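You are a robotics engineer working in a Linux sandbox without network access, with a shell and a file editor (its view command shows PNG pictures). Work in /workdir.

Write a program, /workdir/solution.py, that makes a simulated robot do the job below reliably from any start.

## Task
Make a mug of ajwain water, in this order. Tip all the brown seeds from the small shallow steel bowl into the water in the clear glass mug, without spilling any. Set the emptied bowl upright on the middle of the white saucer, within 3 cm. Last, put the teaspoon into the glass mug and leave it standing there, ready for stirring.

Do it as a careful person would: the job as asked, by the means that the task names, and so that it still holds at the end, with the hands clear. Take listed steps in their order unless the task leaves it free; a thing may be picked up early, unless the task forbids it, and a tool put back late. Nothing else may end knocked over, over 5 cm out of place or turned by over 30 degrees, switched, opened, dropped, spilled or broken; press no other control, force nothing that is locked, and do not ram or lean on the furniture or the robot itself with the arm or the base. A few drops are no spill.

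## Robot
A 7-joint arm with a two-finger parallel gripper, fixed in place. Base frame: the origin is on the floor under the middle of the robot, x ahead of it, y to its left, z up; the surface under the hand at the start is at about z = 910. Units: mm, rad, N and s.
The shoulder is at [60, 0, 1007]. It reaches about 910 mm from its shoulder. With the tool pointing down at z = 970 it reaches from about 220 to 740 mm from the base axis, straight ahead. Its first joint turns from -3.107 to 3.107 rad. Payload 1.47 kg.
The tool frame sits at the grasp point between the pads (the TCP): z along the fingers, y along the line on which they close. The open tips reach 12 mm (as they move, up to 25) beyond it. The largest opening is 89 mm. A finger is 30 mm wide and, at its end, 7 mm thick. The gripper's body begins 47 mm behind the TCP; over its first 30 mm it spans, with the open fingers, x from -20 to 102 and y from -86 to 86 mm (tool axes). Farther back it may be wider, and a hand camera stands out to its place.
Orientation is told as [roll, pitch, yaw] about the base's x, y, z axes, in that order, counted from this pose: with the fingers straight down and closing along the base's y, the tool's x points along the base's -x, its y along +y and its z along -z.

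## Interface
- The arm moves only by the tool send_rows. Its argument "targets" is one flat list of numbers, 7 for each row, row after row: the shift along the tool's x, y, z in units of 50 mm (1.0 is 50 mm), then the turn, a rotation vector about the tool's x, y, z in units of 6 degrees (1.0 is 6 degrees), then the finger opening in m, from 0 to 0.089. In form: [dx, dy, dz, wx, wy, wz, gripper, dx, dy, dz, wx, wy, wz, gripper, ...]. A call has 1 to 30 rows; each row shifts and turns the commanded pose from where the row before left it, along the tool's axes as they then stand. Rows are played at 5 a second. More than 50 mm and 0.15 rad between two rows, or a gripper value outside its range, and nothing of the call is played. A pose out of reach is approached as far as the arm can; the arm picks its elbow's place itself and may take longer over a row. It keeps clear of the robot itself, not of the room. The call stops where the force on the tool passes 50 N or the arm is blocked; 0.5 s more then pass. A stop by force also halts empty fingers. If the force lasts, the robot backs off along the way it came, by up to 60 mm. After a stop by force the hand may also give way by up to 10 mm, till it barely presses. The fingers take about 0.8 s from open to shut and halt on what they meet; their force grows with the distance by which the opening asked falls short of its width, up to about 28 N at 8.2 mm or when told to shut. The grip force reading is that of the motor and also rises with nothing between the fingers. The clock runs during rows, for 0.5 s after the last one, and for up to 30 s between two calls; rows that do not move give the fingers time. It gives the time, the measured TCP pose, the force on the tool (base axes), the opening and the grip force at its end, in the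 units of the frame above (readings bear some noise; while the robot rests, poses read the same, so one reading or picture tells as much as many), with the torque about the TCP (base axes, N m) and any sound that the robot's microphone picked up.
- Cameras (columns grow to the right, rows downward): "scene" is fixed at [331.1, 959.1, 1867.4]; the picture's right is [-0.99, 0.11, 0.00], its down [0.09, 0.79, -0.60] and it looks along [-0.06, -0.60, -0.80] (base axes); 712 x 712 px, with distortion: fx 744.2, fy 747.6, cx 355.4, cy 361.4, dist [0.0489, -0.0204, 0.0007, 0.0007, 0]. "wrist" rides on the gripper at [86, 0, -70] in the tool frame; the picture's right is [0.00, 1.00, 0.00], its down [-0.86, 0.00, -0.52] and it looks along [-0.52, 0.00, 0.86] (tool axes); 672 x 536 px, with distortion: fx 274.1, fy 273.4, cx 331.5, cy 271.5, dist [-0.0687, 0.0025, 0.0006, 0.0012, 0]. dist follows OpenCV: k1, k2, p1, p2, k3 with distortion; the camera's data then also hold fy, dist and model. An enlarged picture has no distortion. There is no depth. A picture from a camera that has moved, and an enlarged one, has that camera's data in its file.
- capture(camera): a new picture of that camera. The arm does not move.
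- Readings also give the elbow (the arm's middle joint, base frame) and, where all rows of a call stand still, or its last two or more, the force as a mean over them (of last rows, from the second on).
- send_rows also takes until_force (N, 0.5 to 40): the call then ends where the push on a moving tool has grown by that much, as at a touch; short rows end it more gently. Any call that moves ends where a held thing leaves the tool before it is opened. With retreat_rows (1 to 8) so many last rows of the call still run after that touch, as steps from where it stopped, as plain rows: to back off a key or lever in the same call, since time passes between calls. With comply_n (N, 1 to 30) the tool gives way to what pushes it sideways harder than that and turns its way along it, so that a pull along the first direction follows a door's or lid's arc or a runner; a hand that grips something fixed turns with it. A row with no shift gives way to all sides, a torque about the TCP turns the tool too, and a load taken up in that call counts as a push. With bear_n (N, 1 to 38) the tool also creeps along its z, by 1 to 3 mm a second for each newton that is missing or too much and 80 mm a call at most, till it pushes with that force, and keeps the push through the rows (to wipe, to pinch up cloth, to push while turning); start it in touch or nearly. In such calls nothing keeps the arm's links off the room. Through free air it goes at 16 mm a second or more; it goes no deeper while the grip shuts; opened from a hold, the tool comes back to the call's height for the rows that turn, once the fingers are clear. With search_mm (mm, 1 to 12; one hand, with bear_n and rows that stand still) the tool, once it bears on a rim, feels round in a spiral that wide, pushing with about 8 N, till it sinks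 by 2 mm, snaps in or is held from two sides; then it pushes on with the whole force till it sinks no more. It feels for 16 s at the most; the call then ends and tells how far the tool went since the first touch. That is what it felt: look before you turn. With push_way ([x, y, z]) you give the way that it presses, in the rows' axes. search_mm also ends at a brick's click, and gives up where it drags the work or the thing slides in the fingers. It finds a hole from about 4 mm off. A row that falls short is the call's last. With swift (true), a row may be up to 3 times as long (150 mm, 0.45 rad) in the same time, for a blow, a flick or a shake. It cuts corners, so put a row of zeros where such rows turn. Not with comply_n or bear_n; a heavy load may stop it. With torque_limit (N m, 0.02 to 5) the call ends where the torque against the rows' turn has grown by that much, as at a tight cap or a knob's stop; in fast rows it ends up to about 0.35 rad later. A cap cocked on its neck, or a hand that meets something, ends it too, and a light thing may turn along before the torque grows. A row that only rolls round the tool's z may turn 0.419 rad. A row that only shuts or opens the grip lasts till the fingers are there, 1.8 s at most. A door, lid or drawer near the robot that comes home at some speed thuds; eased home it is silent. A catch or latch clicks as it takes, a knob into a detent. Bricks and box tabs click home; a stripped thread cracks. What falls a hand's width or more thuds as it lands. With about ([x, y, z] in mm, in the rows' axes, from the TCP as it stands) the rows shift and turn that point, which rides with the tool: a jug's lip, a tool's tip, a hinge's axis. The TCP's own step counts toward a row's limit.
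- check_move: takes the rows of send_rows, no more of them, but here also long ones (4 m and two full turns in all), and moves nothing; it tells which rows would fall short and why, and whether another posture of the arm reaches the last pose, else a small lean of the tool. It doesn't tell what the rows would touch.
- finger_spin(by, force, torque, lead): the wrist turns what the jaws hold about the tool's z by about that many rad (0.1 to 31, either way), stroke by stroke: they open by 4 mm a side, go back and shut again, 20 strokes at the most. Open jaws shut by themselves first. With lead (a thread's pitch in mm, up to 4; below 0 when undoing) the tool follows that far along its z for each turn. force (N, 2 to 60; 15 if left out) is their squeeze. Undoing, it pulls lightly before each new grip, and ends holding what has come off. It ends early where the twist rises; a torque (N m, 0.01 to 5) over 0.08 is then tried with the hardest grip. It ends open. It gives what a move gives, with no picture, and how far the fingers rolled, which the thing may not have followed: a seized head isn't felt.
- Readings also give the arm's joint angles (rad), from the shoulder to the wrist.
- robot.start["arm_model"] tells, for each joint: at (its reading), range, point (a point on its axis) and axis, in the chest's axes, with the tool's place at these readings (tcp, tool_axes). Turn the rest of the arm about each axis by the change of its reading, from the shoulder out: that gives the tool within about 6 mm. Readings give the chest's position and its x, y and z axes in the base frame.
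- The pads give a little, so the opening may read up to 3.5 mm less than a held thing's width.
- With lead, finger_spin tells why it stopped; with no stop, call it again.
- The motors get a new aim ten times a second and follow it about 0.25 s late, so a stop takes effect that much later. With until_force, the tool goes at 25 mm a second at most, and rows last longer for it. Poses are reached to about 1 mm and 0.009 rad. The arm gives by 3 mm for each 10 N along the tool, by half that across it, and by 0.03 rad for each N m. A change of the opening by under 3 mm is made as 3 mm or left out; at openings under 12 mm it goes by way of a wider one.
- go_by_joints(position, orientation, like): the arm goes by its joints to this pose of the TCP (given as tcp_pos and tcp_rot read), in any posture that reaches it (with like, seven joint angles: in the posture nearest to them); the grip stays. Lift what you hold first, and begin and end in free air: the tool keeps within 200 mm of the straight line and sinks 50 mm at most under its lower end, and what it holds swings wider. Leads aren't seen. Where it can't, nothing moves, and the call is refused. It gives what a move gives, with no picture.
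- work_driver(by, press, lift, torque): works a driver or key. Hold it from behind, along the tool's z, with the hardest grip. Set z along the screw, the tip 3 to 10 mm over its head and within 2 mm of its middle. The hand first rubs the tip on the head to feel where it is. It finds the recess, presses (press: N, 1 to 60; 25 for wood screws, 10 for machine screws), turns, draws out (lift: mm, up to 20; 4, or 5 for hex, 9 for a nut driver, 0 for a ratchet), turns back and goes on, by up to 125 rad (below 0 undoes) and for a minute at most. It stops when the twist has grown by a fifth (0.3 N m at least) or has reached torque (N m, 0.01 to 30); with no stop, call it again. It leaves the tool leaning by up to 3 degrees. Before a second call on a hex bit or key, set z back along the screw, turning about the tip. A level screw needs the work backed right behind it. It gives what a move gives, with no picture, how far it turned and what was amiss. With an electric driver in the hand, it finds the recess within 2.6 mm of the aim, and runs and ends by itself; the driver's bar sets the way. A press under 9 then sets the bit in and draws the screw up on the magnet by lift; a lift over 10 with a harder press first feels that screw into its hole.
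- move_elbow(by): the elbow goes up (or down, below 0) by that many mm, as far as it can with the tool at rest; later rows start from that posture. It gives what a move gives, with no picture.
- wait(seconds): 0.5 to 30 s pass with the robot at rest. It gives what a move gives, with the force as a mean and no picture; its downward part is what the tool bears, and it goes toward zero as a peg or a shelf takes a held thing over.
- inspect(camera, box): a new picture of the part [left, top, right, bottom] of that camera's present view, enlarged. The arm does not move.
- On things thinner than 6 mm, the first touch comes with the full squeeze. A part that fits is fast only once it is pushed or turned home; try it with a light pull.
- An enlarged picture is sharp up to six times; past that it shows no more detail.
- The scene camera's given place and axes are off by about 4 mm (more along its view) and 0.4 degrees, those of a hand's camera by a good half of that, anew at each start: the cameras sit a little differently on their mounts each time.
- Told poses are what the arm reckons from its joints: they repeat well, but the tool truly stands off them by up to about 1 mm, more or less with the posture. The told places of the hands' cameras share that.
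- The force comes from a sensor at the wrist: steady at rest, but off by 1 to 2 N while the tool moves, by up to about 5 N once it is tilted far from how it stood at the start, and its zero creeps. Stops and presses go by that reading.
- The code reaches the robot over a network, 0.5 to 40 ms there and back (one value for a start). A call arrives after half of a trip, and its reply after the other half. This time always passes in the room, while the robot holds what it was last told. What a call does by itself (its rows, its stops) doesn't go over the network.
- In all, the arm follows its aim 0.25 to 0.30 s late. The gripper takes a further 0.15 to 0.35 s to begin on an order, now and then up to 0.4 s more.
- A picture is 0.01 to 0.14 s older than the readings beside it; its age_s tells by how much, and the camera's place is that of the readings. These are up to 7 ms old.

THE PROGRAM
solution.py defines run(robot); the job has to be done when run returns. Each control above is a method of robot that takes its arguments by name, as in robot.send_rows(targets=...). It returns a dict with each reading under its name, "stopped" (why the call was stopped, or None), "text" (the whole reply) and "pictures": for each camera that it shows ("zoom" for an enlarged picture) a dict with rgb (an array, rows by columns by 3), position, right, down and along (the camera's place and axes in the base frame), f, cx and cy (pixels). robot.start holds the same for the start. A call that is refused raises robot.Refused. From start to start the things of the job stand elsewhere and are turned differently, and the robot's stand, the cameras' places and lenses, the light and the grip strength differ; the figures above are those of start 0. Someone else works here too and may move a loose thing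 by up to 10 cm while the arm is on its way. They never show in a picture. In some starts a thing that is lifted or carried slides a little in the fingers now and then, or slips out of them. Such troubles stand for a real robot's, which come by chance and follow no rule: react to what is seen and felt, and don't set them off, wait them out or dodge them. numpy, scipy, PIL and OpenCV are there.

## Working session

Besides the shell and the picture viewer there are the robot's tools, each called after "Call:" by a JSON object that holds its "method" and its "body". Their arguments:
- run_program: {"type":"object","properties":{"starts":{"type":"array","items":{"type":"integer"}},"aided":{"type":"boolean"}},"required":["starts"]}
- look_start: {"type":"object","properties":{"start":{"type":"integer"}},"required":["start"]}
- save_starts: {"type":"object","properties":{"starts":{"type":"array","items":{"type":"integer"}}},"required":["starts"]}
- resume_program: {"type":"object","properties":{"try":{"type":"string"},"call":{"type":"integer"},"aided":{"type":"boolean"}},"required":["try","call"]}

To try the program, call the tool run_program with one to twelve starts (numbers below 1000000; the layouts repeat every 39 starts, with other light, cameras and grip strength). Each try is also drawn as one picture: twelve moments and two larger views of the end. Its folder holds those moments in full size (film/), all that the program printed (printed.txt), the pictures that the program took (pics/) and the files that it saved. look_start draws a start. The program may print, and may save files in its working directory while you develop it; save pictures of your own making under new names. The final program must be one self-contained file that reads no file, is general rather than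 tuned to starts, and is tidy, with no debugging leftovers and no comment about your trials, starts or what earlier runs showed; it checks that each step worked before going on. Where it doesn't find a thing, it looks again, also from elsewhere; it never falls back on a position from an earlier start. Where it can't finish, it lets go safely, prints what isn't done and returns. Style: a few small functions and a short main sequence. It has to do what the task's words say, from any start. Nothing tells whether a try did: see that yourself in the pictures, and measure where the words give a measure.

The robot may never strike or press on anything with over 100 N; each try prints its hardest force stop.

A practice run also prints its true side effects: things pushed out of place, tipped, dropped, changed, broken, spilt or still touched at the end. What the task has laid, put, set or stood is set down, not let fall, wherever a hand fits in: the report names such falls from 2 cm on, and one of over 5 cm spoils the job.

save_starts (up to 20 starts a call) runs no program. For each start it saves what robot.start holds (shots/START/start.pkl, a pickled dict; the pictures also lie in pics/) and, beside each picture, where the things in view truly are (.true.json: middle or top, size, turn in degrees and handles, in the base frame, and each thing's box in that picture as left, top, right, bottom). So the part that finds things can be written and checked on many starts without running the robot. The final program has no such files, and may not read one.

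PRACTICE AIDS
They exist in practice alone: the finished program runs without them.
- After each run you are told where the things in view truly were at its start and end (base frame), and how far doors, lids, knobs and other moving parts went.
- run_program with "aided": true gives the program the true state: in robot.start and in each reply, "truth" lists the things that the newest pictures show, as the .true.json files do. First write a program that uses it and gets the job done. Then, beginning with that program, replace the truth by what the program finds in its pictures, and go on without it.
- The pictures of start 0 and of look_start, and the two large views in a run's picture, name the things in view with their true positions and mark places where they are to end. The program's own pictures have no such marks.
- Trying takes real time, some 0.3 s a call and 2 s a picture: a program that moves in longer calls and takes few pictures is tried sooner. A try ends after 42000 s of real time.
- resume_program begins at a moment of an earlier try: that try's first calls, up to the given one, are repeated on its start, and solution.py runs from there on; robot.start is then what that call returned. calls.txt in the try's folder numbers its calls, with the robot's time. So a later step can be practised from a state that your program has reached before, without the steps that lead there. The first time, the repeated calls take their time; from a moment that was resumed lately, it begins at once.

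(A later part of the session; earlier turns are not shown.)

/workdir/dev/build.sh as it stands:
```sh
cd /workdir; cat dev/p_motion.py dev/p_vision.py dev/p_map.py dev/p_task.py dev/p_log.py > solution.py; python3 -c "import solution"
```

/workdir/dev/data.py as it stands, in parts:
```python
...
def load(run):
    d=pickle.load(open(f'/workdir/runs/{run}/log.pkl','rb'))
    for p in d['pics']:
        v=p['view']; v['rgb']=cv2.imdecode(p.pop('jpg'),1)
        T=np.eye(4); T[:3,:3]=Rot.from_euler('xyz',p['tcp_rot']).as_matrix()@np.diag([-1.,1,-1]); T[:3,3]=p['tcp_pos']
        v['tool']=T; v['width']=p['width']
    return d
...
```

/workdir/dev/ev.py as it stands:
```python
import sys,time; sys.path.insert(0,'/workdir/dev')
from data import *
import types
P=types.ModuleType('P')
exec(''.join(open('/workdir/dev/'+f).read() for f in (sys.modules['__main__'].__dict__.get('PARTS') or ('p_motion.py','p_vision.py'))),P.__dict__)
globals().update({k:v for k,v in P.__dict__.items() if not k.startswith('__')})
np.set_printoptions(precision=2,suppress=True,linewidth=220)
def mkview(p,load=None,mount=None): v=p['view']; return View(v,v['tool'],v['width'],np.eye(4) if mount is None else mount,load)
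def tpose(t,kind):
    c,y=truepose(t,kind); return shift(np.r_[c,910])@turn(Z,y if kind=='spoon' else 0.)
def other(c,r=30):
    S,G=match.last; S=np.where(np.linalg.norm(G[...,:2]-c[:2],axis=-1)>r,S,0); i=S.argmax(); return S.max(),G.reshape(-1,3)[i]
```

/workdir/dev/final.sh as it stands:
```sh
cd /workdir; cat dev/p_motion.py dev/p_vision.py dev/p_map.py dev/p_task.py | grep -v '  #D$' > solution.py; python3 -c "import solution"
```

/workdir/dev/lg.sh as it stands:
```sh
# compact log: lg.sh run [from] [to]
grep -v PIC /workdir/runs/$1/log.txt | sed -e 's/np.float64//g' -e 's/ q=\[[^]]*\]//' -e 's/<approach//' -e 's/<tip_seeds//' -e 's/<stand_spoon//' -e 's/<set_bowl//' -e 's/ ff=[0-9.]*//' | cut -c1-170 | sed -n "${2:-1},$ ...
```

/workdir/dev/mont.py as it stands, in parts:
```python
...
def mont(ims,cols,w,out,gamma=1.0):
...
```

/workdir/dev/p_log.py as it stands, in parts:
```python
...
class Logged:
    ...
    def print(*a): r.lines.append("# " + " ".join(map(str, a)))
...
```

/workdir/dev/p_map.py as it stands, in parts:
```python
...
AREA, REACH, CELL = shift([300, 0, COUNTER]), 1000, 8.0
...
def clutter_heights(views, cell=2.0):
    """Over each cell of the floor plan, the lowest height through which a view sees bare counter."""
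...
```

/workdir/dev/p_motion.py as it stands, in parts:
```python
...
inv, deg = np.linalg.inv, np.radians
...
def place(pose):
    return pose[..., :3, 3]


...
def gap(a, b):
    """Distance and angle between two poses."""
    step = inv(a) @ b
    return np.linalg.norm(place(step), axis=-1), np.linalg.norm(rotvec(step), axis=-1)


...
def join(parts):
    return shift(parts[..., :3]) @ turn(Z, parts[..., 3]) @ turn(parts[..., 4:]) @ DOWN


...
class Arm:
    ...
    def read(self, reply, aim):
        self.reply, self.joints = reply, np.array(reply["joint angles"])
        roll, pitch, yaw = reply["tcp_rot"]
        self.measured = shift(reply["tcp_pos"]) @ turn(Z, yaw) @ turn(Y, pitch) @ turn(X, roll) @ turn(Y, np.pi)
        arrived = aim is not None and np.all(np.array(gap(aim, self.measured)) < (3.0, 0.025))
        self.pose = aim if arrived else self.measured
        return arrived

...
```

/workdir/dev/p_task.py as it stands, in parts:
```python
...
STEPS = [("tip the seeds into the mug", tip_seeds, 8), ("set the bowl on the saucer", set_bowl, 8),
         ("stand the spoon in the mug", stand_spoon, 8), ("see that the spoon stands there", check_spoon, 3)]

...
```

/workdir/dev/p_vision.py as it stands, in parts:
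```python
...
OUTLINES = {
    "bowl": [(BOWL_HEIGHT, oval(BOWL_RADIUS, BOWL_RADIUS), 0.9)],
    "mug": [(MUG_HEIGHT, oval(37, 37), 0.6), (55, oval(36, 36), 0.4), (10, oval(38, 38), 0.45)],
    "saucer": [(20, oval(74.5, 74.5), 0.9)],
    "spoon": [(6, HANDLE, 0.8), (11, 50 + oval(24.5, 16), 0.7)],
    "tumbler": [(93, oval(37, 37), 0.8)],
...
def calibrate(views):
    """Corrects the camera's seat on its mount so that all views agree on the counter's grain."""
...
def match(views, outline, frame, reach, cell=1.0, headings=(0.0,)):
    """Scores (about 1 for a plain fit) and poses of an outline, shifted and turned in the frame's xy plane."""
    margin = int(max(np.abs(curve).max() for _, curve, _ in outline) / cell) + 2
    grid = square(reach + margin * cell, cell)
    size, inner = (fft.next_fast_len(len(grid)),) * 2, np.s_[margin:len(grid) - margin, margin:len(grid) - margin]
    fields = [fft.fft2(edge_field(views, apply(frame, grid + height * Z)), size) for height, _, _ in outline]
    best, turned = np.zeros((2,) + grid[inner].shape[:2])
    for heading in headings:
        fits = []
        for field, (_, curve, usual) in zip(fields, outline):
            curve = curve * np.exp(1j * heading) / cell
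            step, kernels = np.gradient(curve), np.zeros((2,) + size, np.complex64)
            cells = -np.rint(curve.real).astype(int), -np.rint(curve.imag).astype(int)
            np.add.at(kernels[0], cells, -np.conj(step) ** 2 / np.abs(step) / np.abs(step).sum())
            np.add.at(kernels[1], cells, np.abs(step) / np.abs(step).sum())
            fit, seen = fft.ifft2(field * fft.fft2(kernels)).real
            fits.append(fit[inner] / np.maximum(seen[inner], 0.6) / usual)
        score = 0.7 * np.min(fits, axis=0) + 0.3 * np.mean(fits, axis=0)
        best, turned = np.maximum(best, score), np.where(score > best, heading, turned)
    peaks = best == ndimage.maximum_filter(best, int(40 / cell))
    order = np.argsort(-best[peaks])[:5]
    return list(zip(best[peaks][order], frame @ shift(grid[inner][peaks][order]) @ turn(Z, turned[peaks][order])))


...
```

```bash
cd /workdir; cat > /tmp/b.py <<'EOF'
PARTS=('p_motion.py','p_vision.py','p_map.py','p_task.py')
exec(open('/workdir/dev/ev.py').read())
O={}; exec(''.join(open('/workdir/dev/bak016/'+f).read() for f in ('p_motion.py','p_vision.py','p_map.py')),O)
import resource
for run in ['018_start91','018_start95','018_start96','018_start94','017_start78','017_start83','018_start90','017_start50']:
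    d=load(run); sv=[p for p in d['pics'] if 'survey' in p['where']][:14]; t0=time.time()
    views=[mkview(p) for p in sv]; calibrate(views); out=run+' '
    tr=[p for p in d['pics'] if 'take_bowl' in p['where']][0]['truth']
    for kind in ('bowl','mug','saucer','spoon'):
        T=tpose(tr,kind)
        fits=[(s,q) for s,q in match(views,OUTLINES[kind],AREA,850,2.0,deg(np.arange(0,360,4)) if kind=='spoon' else (0.,)) if np.hypot(*place(q)[:2])<900]
        out+=f"{kind[:2]} {max([s for s,q in fits if gap(q,T)[0]<10]+[0]):.2f}/{max([s for s,q in fits if gap(q,T)[0]>=10]+[0]):.2f} "
    H=clutter_heights(views); t1=time.time()-t0; H0=O['clutter_heights'](views)
    Hs=H[25:226,50:251]; near=np.hypot(*np.moveaxis(O['FLOOR_PLAN'][...,:2],-1,0))<850
    print(out,f"map differs>16: {np.mean(np.abs(Hs-H0)[near]>16):.3f} lower {np.mean((Hs<H0-16)[near]):.3f} t={t1:.0f}s mem={resource.getrusage(0).ru_maxrss//1024}",flush=True)
EOF
python3 /tmp/b.py
```

```text
018_start91 bo 1.04/0.56 mu 1.04/0.52 sa 1.06/0.53 sp 1.06/0.70  map differs>16: 0.000 lower 0.000 t=17s mem=476
018_start95 bo 1.06/0.57 mu 0.90/0.61 sa 1.05/0.51 sp 1.05/0.67  map differs>16: 0.003 lower 0.000 t=19s mem=484
018_start96 bo 1.06/0.56 mu 1.17/0.00 sa 1.10/0.52 sp 1.07/0.00  map differs>16: 0.000 lower 0.000 t=17s mem=506
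018_start94 bo 1.05/0.00 mu 0.91/0.00 sa 1.10/0.00 sp 0.90/0.00  map differs>16: 0.000 lower 0.000 t=18s mem=516
017_start78 bo 1.04/0.54 mu 1.23/0.00 sa 1.10/0.00 sp 0.89/0.00  map differs>16: 0.000 lower 0.000 t=17s mem=525
017_start83 bo 1.05/0.61 mu 1.08/0.00 sa 1.10/0.00 sp 1.04/0.00  map differs>16: 0.000 lower 0.000 t=17s mem=525
018_start90 bo 1.06/0.59 mu 0.93/0.63 sa 1.10/0.00 sp 0.94/0.00  map differs>16: 0.000 lower 0.000 t=16s mem=525
017_start50 bo 1.03/0.61 mu 1.18/0.00 sa 1.07/0.00 sp 1.01/0.00  map differs>16: 0.000 lower 0.000 t=19s mem=528
```

```bash
cd /workdir; python3 - <<'EOF'
def sub(f,a,b):
    s=open(f).read(); assert s.count(a)==1,(f,a,s.count(a)); open(f,'w').write(s.replace(a,b))
sub('dev/p_vision.py','order = np.argsort(-best[peaks])[:5]','order = np.argsort(-best[peaks])[:12]')
sub('dev/p_task.py','check_spoon, 3)','check_spoon, 2)')
EOF
sh dev/final.sh; cp solution.py dev/final_v2.py; awk 'length>120{print FILENAME": "FNR}' solution.py
```

```text
(no output)
```

Call:
{"method": "run_program", "body": {"starts": [70,59,134,61,109], "aided": false}}

```text
start 70: the program ran to its end; ended at 210 s after 120 calls; force stops 0; side effects: none; picture: runs/029_start70/film.png
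truly, at the start (base frame, mm): seed bowl middle [185.0, -338.0, 929.0], turned -167.0 degrees; glass mug middle [517.0, -404.0, 955.0], turned 70.0 degrees; saucer middle [557.0, -27.0, 920.0], turned 146.0 degrees; teaspoon middle [202.0, -540.0, 918.0], turned -45.0 degrees
truly, at the end (base frame, mm): seed bowl middle [206.0, -316.0, 929.0], turned -151.0 degrees; glass mug middle [517.0, -404.0, 955.0], turned 70.0 degrees; saucer middle [557.0, -27.0, 920.0], turned 146.0 degrees; teaspoon middle [202.0, -540.0, 918.0], turned -45.0 degrees
truly, parts that move: grinder dial turns from 0 (shut) to 144 (open) degrees: 0 at the start, 0 to 0 on the way, 0 at the end; kettle switch turns from 0 (shut) to 14 (open) degrees: 0 at the start, 0 to 0 on the way, 0 at the end; kettle lid turns from 0 (shut) to 82 (open) degrees: -0 at the start, -0 to -0 on the way, -0 at the end; kitchen scale tare button slides from 0 (shut) to 2 (open) mm: -0 at the start, -0 to -0 on the way, -0 at the end
Trouble while trying to tip the seeds into the mug: the arm fell short of its aim.
Trouble while trying to tip the seeds into the mug: stopped in row 3: the arm was blocked (forearm on something outside); the commanded pose is now the measured one.
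Trouble while trying to tip the seeds into the mug: stopped in row 2: the arm was blocked (forearm on something outside); the commanded pose is now the measured one.
Trouble while trying to tip the seeds into the mug: the arm fell short of its aim.
Trouble while trying to tip the seeds into the mug: the arm fell short of its aim.
Trouble while trying to tip the seeds into the mug: the arm fell short of its aim.
Trouble while trying to tip the seeds into the mug: the arm fell short of its aim.
Trouble while trying to tip the seeds into the mug: the arm fell short of its aim.
Not done: tip the seeds into the mug; set the bowl on the saucer; stand the spoon in the mug; see that the spoon stands there

start 59: the program ran to its end; ended at 165 s after 100 calls; force stops 0; side effects: none; picture: runs/029_start59/film.png
truly, at the start (base frame, mm): seed bowl middle [661.0, 31.0, 929.0], turned -132.0 degrees; glass mug middle [702.0, -105.0, 955.0], turned -146.0 degrees; saucer middle [396.0, 359.0, 920.0], turned -49.0 degrees; teaspoon middle [369.0, -46.0, 918.0], turned -141.0 degrees; glass mug top [714.0, -97.0, 919.0], turned -146.0 degrees; steel tumbler middle [620.0, 350.0, 957.0], turned -90.0 degrees
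truly, at the end (base frame, mm): seed bowl middle [394.0, 358.0, 936.0], turned -55.0 degrees; glass mug middle [702.0, -105.0, 955.0], turned -146.0 degrees; saucer middle [396.0, 359.0, 920.0], turned -49.0 degrees; teaspoon middle [728.0, -92.0, 978.0], turned -162.0 degrees; glass mug top [714.0, -97.0, 919.0], turned -146.0 degrees; steel tumbler middle [625.0, -330.0, 957.0], turned -90.0 degrees
truly, parts that move: grinder dial turns from 0 (shut) to 144 (open) degrees: 0 at the start, 0 to 0 on the way, 0 at the end; kettle switch turns from 0 (shut) to 14 (open) degrees: 0 at the start, 0 to 0 on the way, 0 at the end; kettle lid turns from 0 (shut) to 82 (open) degrees: -0 at the start, -0 to -0 on the way, -0 at the end; kitchen scale tare button slides from 0 (shut) to 2 (open) mm: -0 at the start, -0 to -0 on the way, -0 at the end; top drawer slides from 0 (shut) to 475 (open) mm: 0 at the start, 0 to 0 on the way, 0 at the end
The ajwain water is ready for stirring.

start 134: the program ran to its end; ended at 175 s after 112 calls; force stops 0; side effects: none; picture: runs/029_start134/film.png
truly, at the start (base frame, mm): seed bowl middle [457.0, -55.0, 929.0], turned 94.0 degrees; glass mug middle [718.0, -77.0, 955.0], turned 75.0 degrees; saucer middle [377.0, 166.0, 920.0], turned 133.0 degrees; teaspoon middle [571.0, -180.0, 918.0], turned 41.0 degrees; glass mug top [714.0, -91.0, 919.0], turned 75.0 degrees; steel tumbler middle [625.0, -330.0, 957.0], turned -90.0 degrees
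truly, at the end (base frame, mm): seed bowl middle [376.0, 167.0, 936.0], turned 96.0 degrees; glass mug middle [718.0, -77.0, 955.0], turned 75.0 degrees; saucer middle [377.0, 166.0, 920.0], turned 133.0 degrees; teaspoon middle [725.0, -101.0, 978.0], turned 130.0 degrees; steel tumbler middle [625.0, -330.0, 957.0], turned -90.0 degrees
truly, parts that move: grinder dial turns from 0 (shut) to 144 (open) degrees: 0 at the start, 0 to 0 on the way, 0 at the end; kettle switch turns from 0 (shut) to 14 (open) degrees: 0 at the start, 0 to 0 on the way, 0 at the end; kettle lid turns from 0 (shut) to 82 (open) degrees: -0 at the start, -0 to -0 on the way, -0 at the end; kitchen scale tare button slides from 0 (shut) to 2 (open) mm: -0 at the start, -0 to -0 on the way, -0 at the end
The ajwain water is ready for stirring.

start 61: the program ran to its end; ended at 156 s after 99 calls; force stops 0; side effects: none; picture: runs/029_start61/film.png
truly, at the start (base frame, mm): seed bowl middle [462.0, 532.0, 929.0], turned 86.0 degrees; glass mug middle [340.0, 665.0, 955.0], turned 125.0 degrees; saucer middle [138.0, 531.0, 920.0], turned -136.0 degrees; teaspoon middle [355.0, 296.0, 918.0], turned 122.0 degrees
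truly, at the end (base frame, mm): seed bowl middle [139.0, 534.0, 936.0], turned 110.0 degrees; glass mug middle [340.0, 665.0, 955.0], turned 125.0 degrees; saucer middle [138.0, 531.0, 920.0], turned -136.0 degrees; teaspoon middle [362.0, 660.0, 978.0], turned -149.0 degrees
truly, parts that move: kettle switch turns from 0 (shut) to 14 (open) degrees: 0 at the start, 0 to 0 on the way, 0 at the end; grinder dial turns from 0 (shut) to 144 (open) degrees: 0 at the start, 0 to 0 on the way, 0 at the end; kettle lid turns from 0 (shut) to 82 (open) degrees: -0 at the start, -0 to -0 on the way, -0 at the end; kitchen scale tare button slides from 0 (shut) to 2 (open) mm: -0 at the start, -0 to -0 on the way, -0 at the end; left counter cupboard door turns from 0 (shut) to 108 (open) degrees: 0 at the start, 0 to 0 on the way, 0 at the end
The ajwain water is ready for stirring.

start 109: the program ran to its end; ended at 210 s after 124 calls; force stops 0; side effects: none; picture: runs/029_start109/film.png
truly, at the start (base frame, mm): seed bowl middle [185.0, -338.0, 929.0], turned -167.0 degrees; glass mug middle [517.0, -404.0, 955.0], turned 70.0 degrees; saucer middle [557.0, -27.0, 920.0], turned 146.0 degrees; teaspoon middle [202.0, -540.0, 918.0], turned -45.0 degrees; glass mug top [512.0, -419.0, 919.0], turned 70.0 degrees
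truly, at the end (base frame, mm): seed bowl middle [185.0, -338.0, 929.0], turned -164.0 degrees; glass mug middle [517.0, -404.0, 955.0], turned 70.0 degrees; saucer middle [557.0, -27.0, 920.0], turned 146.0 degrees; teaspoon middle [202.0, -540.0, 918.0], turned -45.0 degrees; glass mug top [512.0, -419.0, 919.0], turned 70.0 degrees
truly, parts that move: grinder dial turns from 0 (shut) to 144 (open) degrees: 0 at the start, 0 to 0 on the way, 0 at the end; right counter cupboard door turns from 0 (shut) to 108 (open) degrees: 0 at the start, 0 to 0 on the way, 0 at the end; kettle switch turns from 0 (shut) to 14 (open) degrees: 0 at the start, 0 to 0 on the way, 0 at the end; kettle lid turns from 0 (shut) to 82 (open) degrees: -0 at the start, -0 to -0 on the way, -0 at the end
Trouble while trying to tip the seeds into the mug: the arm fell short of its aim.
Trouble while trying to tip the seeds into the mug: the arm fell short of its aim.
Trouble while trying to tip the seeds into the mug: stopped in row 3: the arm was blocked (forearm on something outside); the commanded pose is now the measured one.
Trouble while trying to tip the seeds into the mug: stopped in row 2: the arm was blocked (forearm on something outside); the commanded pose is now the measured one.
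Trouble while trying to tip the seeds into the mug: the arm fell short of its aim.
Trouble while trying to tip the seeds into the mug: the arm fell short of its aim.
Trouble while trying to tip the seeds into the mug: the arm fell short of its aim.
Trouble while trying to tip the seeds into the mug: the arm fell short of its aim.
Not done: tip the seeds into the mug; set the bowl on the saucer; stand the spoon in the mug; see that the spoon stands there
```

```bash
cd /workdir; cat runs/029_start109/calls.txt | sed -n '34,75p' | awk '{printf "%s:%s:%s  ",$1,$2,$4}'; echo; sh dev/build.sh; python3 - <<'EOF'
import cv2,glob,sys
sys.path.insert(0,'/workdir/dev'); from mont import mont
fs=sorted(glob.glob('/workdir/runs/029_start109/film/*.png')); print([f[-11:] for f in fs])
mont([cv2.imread(f) for f in fs[3:11]],4,420,'/tmp/m.png')
EOF
```

```text
34:48.5:send_rows  35:48.5:capture  36:50.5:send_rows  37:50.5:capture  38:52.5:send_rows  39:52.5:capture  40:54.4:send_rows  41:54.4:capture  42:58.2:send_rows  43:58.2:capture  44:61.6:send_rows  45:61.6:capture  46:63.9:send_rows  47:87.3:check_move  48:92.6:send_rows  49:92.6:capture  50:92.7:check_move  51:94.0:send_rows  52:94.0:capture  53:94.0:check_move  54:96.4:send_rows  55:98.3:send_rows  56:100.4:send_rows  57:100.4:capture  58:101.1:check_move  59:107.7:send_rows  60:109.2:send_rows  61:109.2:capture  62:109.3:check_move  63:110.5:send_rows  64:110.5:capture  65:110.6:check_move  66:117.1:send_rows  67:118.3:send_rows  68:119.2:send_rows  69:120.5:send_rows  70:122.0:send_rows  71:123.7:send_rows  72:124.7:send_rows  73:125.2:check_move  74:128.8:send_rows  75:128.8:capture  
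['m/00_0s.png', '/01_11s.png', '/02_32s.png', '/03_45s.png', '/04_58s.png', '/05_87s.png', '06_108s.png', '07_124s.png', '08_150s.png', '09_168s.png', '10_199s.png', '11_210s.png']
```

View /tmp/m.png

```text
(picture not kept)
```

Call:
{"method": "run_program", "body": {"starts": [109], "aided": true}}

```text
start 109: the program ran to its end; ended at 85 s after 56 calls; force stops 0; side effects: none; picture: runs/030_start109/film.png
truly, at the start (base frame, mm): seed bowl middle [185.0, -338.0, 929.0], turned -167.0 degrees; glass mug middle [517.0, -404.0, 955.0], turned 70.0 degrees; saucer middle [557.0, -27.0, 920.0], turned 146.0 degrees; teaspoon middle [202.0, -540.0, 918.0], turned -45.0 degrees; glass mug top [512.0, -419.0, 919.0], turned 70.0 degrees
truly, at the end (base frame, mm): seed bowl middle [185.0, -338.0, 929.0], turned -167.0 degrees; glass mug middle [517.0, -404.0, 955.0], turned 70.0 degrees; saucer middle [557.0, -27.0, 920.0], turned 146.0 degrees; teaspoon middle [202.0, -540.0, 918.0], turned -45.0 degrees; glass mug top [512.0, -419.0, 919.0], turned 70.0 degrees
# Trouble while trying to tip the seeds into the mug: the arm fell short of its aim.
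# Trouble while trying to tip the seeds into the mug: the arm fell short of its aim.
# Trouble while trying to tip the seeds into the mug: the arm fell short of its aim.
# Trouble while trying to tip the seeds into the mug: the arm fell short of its aim.
# Trouble while trying to tip the seeds into the mug: the arm fell short of its aim.
# Trouble while trying to tip the seeds into the mug: the arm fell short of its aim.
# Trouble while trying to tip the seeds into the mug: the arm fell short of its aim.
# Trouble while trying to tip the seeds into the mug: the arm fell short of its aim.
# Not done: tip the seeds into the mug; set the bowl on the saucer; stand the spoon in the mug; see that the spoon stands there
```

```bash
cd /workdir; R=$(ls runs | tail -1); echo $R; grep -v -E "PIC|# held|# confirm" runs/$R/log.txt | sed -e 's/ F=\[[^]]*\]//' -e 's/ ff=[0-9.]*//' -e 's/out of reach, approached as far as the arm can: //' | cut -c1-260 | head -42
```

```text
030_start109
3 travel<survey t=5.3 p=[252.4, -337.9, 1250.1] w=88.9 q=[-0.97, -0.75, -0.05, 2.18, -0.06, 0.98, 0.05] ["row 2 (row 2: the arm would meet the robot's body; short by 13"]
# Trouble while trying to tip the seeds into the mug: the arm fell short of its aim.
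4 set_grip<release<free_hand t=7.4 p=[252.2, -338.1, 1250.1] w=18.0 q=[-0.97, -0.75, -0.05, 2.18, -0.07, 0.98, 0.05] 
5 release<free_hand t=8.2 p=[251.5, -336.8, 1252.0] w=18.0 q=[-0.97, -0.75, -0.05, 2.17, -0.07, 0.99, 0.05] ["row 1 (row 1: the arm would meet the robot's body; short by 8."]
6 withdraw<free_hand t=9.5 p=[251.3, -336.9, 1301.5] w=28.1 q=[-0.96, -0.68, -0.05, 1.98, -0.06, 1.11, 0.05] 
7 withdraw<free_hand t=11.0 p=[251.0, -336.8, 1250.2] w=28.1 q=[-1.44, -0.78, 0.21, 2.17, 0.32, 1.02, -0.25] 
10 travel<survey t=15.7 p=[252.0, -338.3, 1250.2] w=88.9 q=[-0.98, -0.75, -0.04, 2.17, -0.07, 0.99, 0.05] ["row 2 (row 2: the arm would meet the robot's body; short by 13"]
# Trouble while trying to tip the seeds into the mug: the arm fell short of its aim.
11 set_grip<release<free_hand t=18.0 p=[251.9, -338.2, 1250.2] w=18.0 q=[-0.98, -0.75, -0.04, 2.17, -0.07, 0.99, 0.05] 
12 release<free_hand t=18.7 p=[251.0, -336.9, 1252.5] w=18.0 q=[-0.98, -0.75, -0.04, 2.17, -0.07, 0.99, 0.05] ["row 1 (row 1: the arm would meet the robot's body; short by 8."]
13 withdraw<free_hand t=20.1 p=[251.2, -336.4, 1301.5] w=28.1 q=[-0.97, -0.68, -0.04, 1.98, -0.07, 1.12, 0.05] 
14 withdraw<free_hand t=21.6 p=[251.3, -336.2, 1249.8] w=28.1 q=[-1.46, -0.78, 0.22, 2.17, 0.32, 1.03, -0.25] 
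17 travel<survey t=26.2 p=[252.3, -337.7, 1250.0] w=88.9 q=[-0.98, -0.75, -0.04, 2.17, -0.06, 0.98, 0.05] ["row 2 (row 2: the arm would meet the robot's body; short by 13"]
# Trouble while trying to tip the seeds into the mug: the arm fell short of its aim.
18 set_grip<release<free_hand t=28.8 p=[252.3, -337.9, 1250.0] w=18.0 q=[-0.98, -0.75, -0.04, 2.17, -0.07, 0.98, 0.05] 
19 release<free_hand t=29.5 p=[251.8, -336.4, 1252.6] w=18.0 q=[-0.98, -0.75, -0.04, 2.17, -0.07, 0.99, 0.05] ["row 1 (row 1: the arm would meet the robot's body; short by 8."]
20 withdraw<free_hand t=30.8 p=[251.2, -336.2, 1301.8] w=28.4 q=[-0.97, -0.68, -0.04, 1.98, -0.06, 1.12, 0.05] 
21 withdraw<free_hand t=32.4 p=[251.6, -336.4, 1249.3] w=28.1 q=[-1.45, -0.78, 0.22, 2.17, 0.32, 1.02, -0.25] 
24 travel<survey t=36.9 p=[252.3, -338.0, 1249.9] w=88.9 q=[-0.98, -0.75, -0.04, 2.18, -0.06, 0.98, 0.05] ["row 2 (row 2: the arm would meet the robot's body; short by 13"]
# Trouble while trying to tip the seeds into the mug: the arm fell short of its aim.
25 set_grip<release<free_hand t=39.2 p=[252.3, -338.0, 1250.0] w=18.0 q=[-0.98, -0.75, -0.04, 2.18, -0.06, 0.98, 0.05] 
26 release<free_hand t=40.0 p=[251.6, -336.6, 1252.2] w=18.0 q=[-0.98, -0.75, -0.04, 2.17, -0.06, 0.98, 0.05] ["row 1 (row 1: the arm would meet the robot's body; short by 8."]
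27 withdraw<free_hand t=41.3 p=[251.5, -336.6, 1301.6] w=28.1 q=[-0.97, -0.68, -0.04, 1.98, -0.06, 1.11, 0.05] 
28 withdraw<free_hand t=42.8 p=[251.2, -336.9, 1249.7] w=28.1 q=[-1.45, -0.78, 0.22, 2.17, 0.32, 1.02, -0.25] 
31 travel<survey t=47.2 p=[251.9, -338.3, 1250.1] w=88.6 q=[-0.98, -0.75, -0.04, 2.18, -0.06, 0.98, 0.04] ["row 2 (row 2: the arm would meet the robot's body; short by 13"]
# Trouble while trying to tip the seeds into the mug: the arm fell short of its aim.
32 set_grip<release<free_hand t=49.8 p=[251.9, -338.3, 1250.1] w=17.6 q=[-0.98, -0.75, -0.04, 2.18, -0.06, 0.98, 0.04] 
33 release<free_hand t=50.5 p=[251.1, -336.6, 1252.2] w=17.6 q=[-0.98, -0.75, -0.04, 2.18, -0.06, 0.98, 0.04] ["row 1 (row 1: the arm would meet the robot's body; short by 8."]
34 withdraw<free_hand t=51.8 p=[250.9, -336.0, 1302.5] w=27.7 q=[-0.97, -0.68, -0.04, 1.98, -0.06, 1.11, 0.04] 
35 withdraw<free_hand t=53.3 p=[251.5, -336.2, 1250.0] w=27.7 q=[-1.45, -0.78, 0.22, 2.17, 0.32, 1.02, -0.25] 
38 travel<survey t=57.9 p=[251.9, -337.9, 1249.9] w=88.9 q=[-0.98, -0.75, -0.04, 2.18, -0.06, 0.98, 0.05] ["row 2 (row 2: the arm would meet the robot's body; short by 13"]
# Trouble while trying to tip the seeds into the mug: the arm fell short of its aim.
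39 set_grip<release<free_hand t=60.0 p=[252.0, -337.9, 1249.8] w=18.4 q=[-0.98, -0.75, -0.04, 2.18, -0.06, 0.98, 0.05] 
40 release<free_hand t=60.7 p=[251.3, -336.5, 1252.1] w=18.4 q=[-0.98, -0.75, -0.04, 2.17, -0.06, 0.99, 0.05] ["row 1 (row 1: the arm would meet the robot's body; short by 8."]
41 withdraw<free_hand t=62.1 p=[251.3, -336.3, 1301.8] w=28.4 q=[-0.97, -0.68, -0.04, 1.98, -0.06, 1.11, 0.05] 
42 withdraw<free_hand t=63.6 p=[251.4, -336.5, 1250.5] w=28.4 q=[-1.45, -0.78, 0.22, 2.17, 0.32, 1.02, -0.25] 
45 travel<survey t=68.6 p=[252.6, -338.2, 1250.0] w=88.9 q=[-0.98, -0.75, -0.04, 2.18, -0.06, 0.98, 0.05] ["row 2 (row 2: the arm would meet the robot's body; short by 13"]
# Trouble while trying to tip the seeds into the mug: the arm fell short of its aim.
46 set_grip<release<free_hand t=71.0 p=[252.4, -338.2, 1250.1] w=18.4 q=[-0.98, -0.75, -0.04, 2.18, -0.06, 0.98, 0.05] 
47 release<free_hand t=71.7 p=[251.6, -336.6, 1252.2] w=18.4 q=[-0.98, -0.75, -0.04, 2.17, -0.06, 0.99, 0.05] ["row 1 (row 1: the arm would meet the robot's body; short by 8."]
48 withdraw<free_hand t=73.0 p=[250.8, -336.7, 1302.1] w=28.4 q=[-0.97, -0.68, -0.04, 1.98, -0.06, 1.11, 0.04] 
49 withdraw<free_hand t=74.6 p=[250.9, -336.5, 1250.4] w=28.4 q=[-1.45, -0.78, 0.22, 2.17, 0.32, 1.02, -0.25] 
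```

```bash
cd /workdir; ls; ls dev; cat dev/p_motion.py
```

```text
dev
pics
runs
shots
solution.py
start0
bak016
base.py
build.sh
data.py
ev.py
evmap.py
final.sh
final_v1.py
final_v2.py
kitchen.py
lg.sh
maps.pkl
mkmaps.py
mont.py
p_log.py
p_map.py
p_motion.py
p_task.py
p_task0.py
p_vision.py
probe1.py
probe2.py
probe3.py
probe4.py
probe5.py
probe6.py
show.py
study.py
sum.py
sweep.py
tumblers.pkl
v1.py
v2.py
"""Ajwain water: tip the seeds into the mug, set the bowl on the saucer, stand the spoon in the mug.

The wrist camera surveys the counter; things are found by their outlines, and clutter by where it hides the counter.
Each move is chosen from many candidates for reach and clearance, and each step is checked by sight or by touch.
Units are mm, rad and N. A pose is a 4 x 4 matrix in the base frame; most helpers take stacks of them.
"""
from contextlib import suppress
from itertools import product

import cv2
import numpy as np
from scipy import fft, ndimage, optimize
from scipy.spatial.transform import Rotation

COUNTER, HIGH = 910.0, 1250.0
X, Y, Z = np.eye(3)
DOWN = np.diag([1.0, -1.0, -1.0, 1.0])
CAMERA = np.array([86.0, 0.0, -70.0])
TIP = 25.0
OPEN, AJAR, LOOSE, SHUT = 0.089, 0.028, 0.018, 0.0
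inv, deg = np.linalg.inv, np.radians


class Trouble(Exception):
    """A step did not work."""


# ---------------------------------------------------------------- poses

def shift(vector):
    vector = np.asarray(vector, float)
    pose = np.tile(np.eye(4), vector.shape[:-1] + (1, 1))
    pose[..., :3, 3] = vector
    return pose


def lifted(pose, height):
    return shift(np.multiply.outer(height, Z)) @ pose


def turn(axis, angle=1.0):
    vector = np.asarray(angle, float)[..., None] * axis
    pose = shift(0 * vector)
    pose[..., :3, :3] = Rotation.from_rotvec(vector.reshape(-1, 3)).as_matrix().reshape(vector.shape + (3,))
    return pose


def rotvec(pose):
    return Rotation.from_matrix(pose[..., :3, :3].reshape(-1, 3, 3)).as_rotvec().reshape(pose.shape[:-2] + (3,))


def place(pose):
    return pose[..., :3, 3]


def apply(pose, points):
    return points @ np.swapaxes(pose[..., :3, :3], -1, -2) + place(pose)[..., None, :]


def gap(a, b):
    """Distance and angle between two poses."""
    step = inv(a) @ b
    return np.linalg.norm(place(step), axis=-1), np.linalg.norm(rotvec(step), axis=-1)


def split(pose, twist):
    """Place, heading and lean of a tool pose; the heading lies within half a turn of bearing + twist."""
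    upright = pose @ DOWN
    heading = np.arctan2(upright[..., 1, 0] - upright[..., 0, 1], upright[..., 0, 0] + upright[..., 1, 1])
    middle = np.arctan2(pose[..., 1, 3], pose[..., 0, 3]) + twist
    heading = middle + (heading - middle + np.pi) % (2 * np.pi) - np.pi
    return np.concatenate([place(pose), heading[..., None], rotvec(turn(Z, -heading) @ upright)], -1)


def join(parts):
    return shift(parts[..., :3]) @ turn(Z, parts[..., 3]) @ turn(parts[..., 4:]) @ DOWN


def fill_in(start, goals, step, swing):
    """Poses from start through the goals, at most step mm and swing rad apart."""
    path = []
    for goal in goals:
        distance, angle = gap(start, goal)
        count = int(max(distance / step, angle / swing)) + 1
        share = np.arange(1, count + 1)[:, None] / count
        path += list(shift(share * (place(goal) - place(start))) @ start @ turn(share * rotvec(inv(start) @ goal)))
        start = goal
    return path


# ---------------------------------------------------------------- the arm

class Arm:
    """Sends rows, and keeps the commanded pose, the grip and the last readings."""

    def __init__(self, robot):
        self.robot, self.model = robot, robot.start["arm_model"]
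        self.grip, self.holding, self.pose = OPEN, False, np.eye(4)
        self.read(robot.start, None)

    def read(self, reply, aim):
        self.reply, self.joints = reply, np.array(reply["joint angles"])
        roll, pitch, yaw = reply["tcp_rot"]
        self.measured = shift(reply["tcp_pos"]) @ turn(Z, yaw) @ turn(Y, pitch) @ turn(X, roll) @ turn(Y, np.pi)
        arrived = aim is not None and np.all(np.array(gap(aim, self.measured)) < (3.0, 0.025))
        self.pose = aim if arrived else self.measured
        return arrived

    def rows(self, path):
        steps = inv([self.pose, *path[:-1]]) @ path
        return np.c_[place(steps) / 50, rotvec(steps) / deg(6), np.full(len(path), self.grip)].ravel().tolist()

    def move(self, *goals, step=35.0, swing=0.12, touch=None):
        """Goes through the goals. With touch (N) it stops at a contact, and tells whether there was one."""
        path = fill_in(self.pose, goals, step, swing)
        for first in range(0, len(path), 30):
            part = path[first:first + 30]
            try:
                reply = self.robot.send_rows(targets=self.rows(part), **({"until_force": touch} if touch else {}))
            except self.robot.Refused as refusal:
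                raise Trouble(str(refusal)) from None
            self.read(reply, None if reply["stopped"] else part[-1])
            if self.holding and reply["width"] < 1.5:
                self.holding = False
                raise Trouble("it slipped out of the fingers")
            if reply["stopped"] and touch:
                return True
            if reply["stopped"] or gap(part[-1], self.measured)[0] > 8:
                raise Trouble(reply["stopped"] or "the arm fell short of its aim")
        return False

    def set_grip(self, opening):
        self.grip, self.holding = opening, False
        self.move(*[self.pose] * 4)

    def arc(self, goals, count):
        """Straight ways to the goals on which the wrist never winds through its stop."""
        start, ends = split(self.pose, -self.joints[6]), split(goals, 0.0)[..., None, :]
        share = (1 - np.cos(np.linspace(0, np.pi, count + 1)[1:, None])) / 2
        return join(start + share * (ends - start))

    def travel(self, goal, step=40.0):
        way = self.arc(goal, 20)
        distance, angle = np.sum(gap(way[:-1], way[1:]), axis=1)
        self.move(*self.arc(goal, int(1.6 * max(distance / step, angle / 0.14)) + 2), step=48, swing=0.148)

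    def withdraw(self):
        """Takes the hand up and inward, as far as it will go, without turning it."""
        with suppress(Trouble):
            self.move(lifted(self.pose, 50), step=15)
        x, y, _ = place(self.pose @ shift(-125 * Z))
        inward = min(440 / np.hypot(x, y), 1) - 1
        with suppress(Trouble):
            self.move(shift([inward * x, inward * y, HIGH - self.pose[2, 3]]) @ self.pose)

    def unwind(self, goal):
        """Goes to a high pose in the arm's plain posture, or else with the hand first pointed straight down."""
        bearing, heading = np.arctan2(goal[1, 3], goal[0, 3]), split(self.pose, 0.0)[3]
        orientation = Rotation.from_matrix((goal @ turn(Y, np.pi))[:3, :3]).as_euler("xyz")
        try:
            self.read(self.robot.go_by_joints(position=place(goal).tolist(), orientation=orientation.tolist(),
                                              like=[float(bearing), -0.7, 0.0, 2.2, 0.0, 1.0, 0.0]), goal)
        except self.robot.Refused:
            print("Trouble unwind refused")  #D
            self.move(turn(Z, bearing) @ shift([380, 0, HIGH]) @ turn(Z, heading - bearing) @ DOWN)
            self.travel(goal)

    def back_along(self, path):
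        """Returns to the start of a path from wherever on it the tool is."""
        distance, angle = gap(self.pose, path)
        with suppress(Trouble):
            self.move(*path[np.argmin(distance + 100 * angle)::-1], swing=0.14)

    def chain(self, joints):
        """Tool poses, and the points and axes of the joints, for a stack of joint angles."""
        chest = np.array(self.robot.start["chest position"])
        pose, points, axes = shift(np.tile(chest, (len(joints), 1))), [], []
        for angle, at, point, axis in zip(joints.T, *(np.array(self.model[k]) for k in ("at", "point", "axis"))):
            points.append(pose[:, :3, :3] @ point + place(pose))
            axes.append(pose[:, :3, :3] @ axis)
            pose = pose @ shift(point) @ turn(axis, angle - at) @ shift(-point)
        tool = shift(self.model["tcp"])
        tool[:3, :3] = np.transpose(self.model["tool_axes"])
        return pose @ tool, np.stack(points, 1), np.stack(axes, 1)

    def strain(self, paths):
        """For each path: how far it takes the arm from an easy posture, and where the wrist goes."""
        joints, cost, wrists = np.tile(self.joints, (len(paths), 1)), 0, []
        low, high = np.transpose(self.model["range"]) + [[0, 0, 0, 0.65, 0, 0, -0.3], [0, 0, 0, -0.2, 0, 0, 0.3]]
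        for goal in np.swapaxes(paths, 0, 1):
            before = joints
            for _ in range(4):
                tool, points, axes = self.chain(joints)
                error = np.c_[(place(goal) - place(tool)) / 300, rotvec(goal @ inv(tool))]
                slope = np.concatenate([np.cross(axes, place(tool)[:, None] - points) / 300, axes], -1)
                square = np.swapaxes(slope, 1, 2) @ slope + 0.002 * np.eye(6)
                joints = joints + np.clip((slope @ np.linalg.solve(square, error[..., None]))[..., 0], -0.4, 0.4)
            room, change = np.minimum(joints - low, high - joints), np.abs(joints - before)
            cost += 5000 * np.sum(error ** 2, axis=1) + 20 * np.sum(np.maximum(0.45 - room, 0) ** 2, axis=1)
            cost += np.sum(change[:, :6] ** 2, axis=1) + 0.3 * change[:, 6]
            wrists.append(points[:, 5])
        return cost, np.stack(wrists, 1)

    def can_follow(self, path):
        try:
            return "would fall short" not in self.robot.check_move(targets=self.rows(path))
        except self.robot.Refused:
            return False
```

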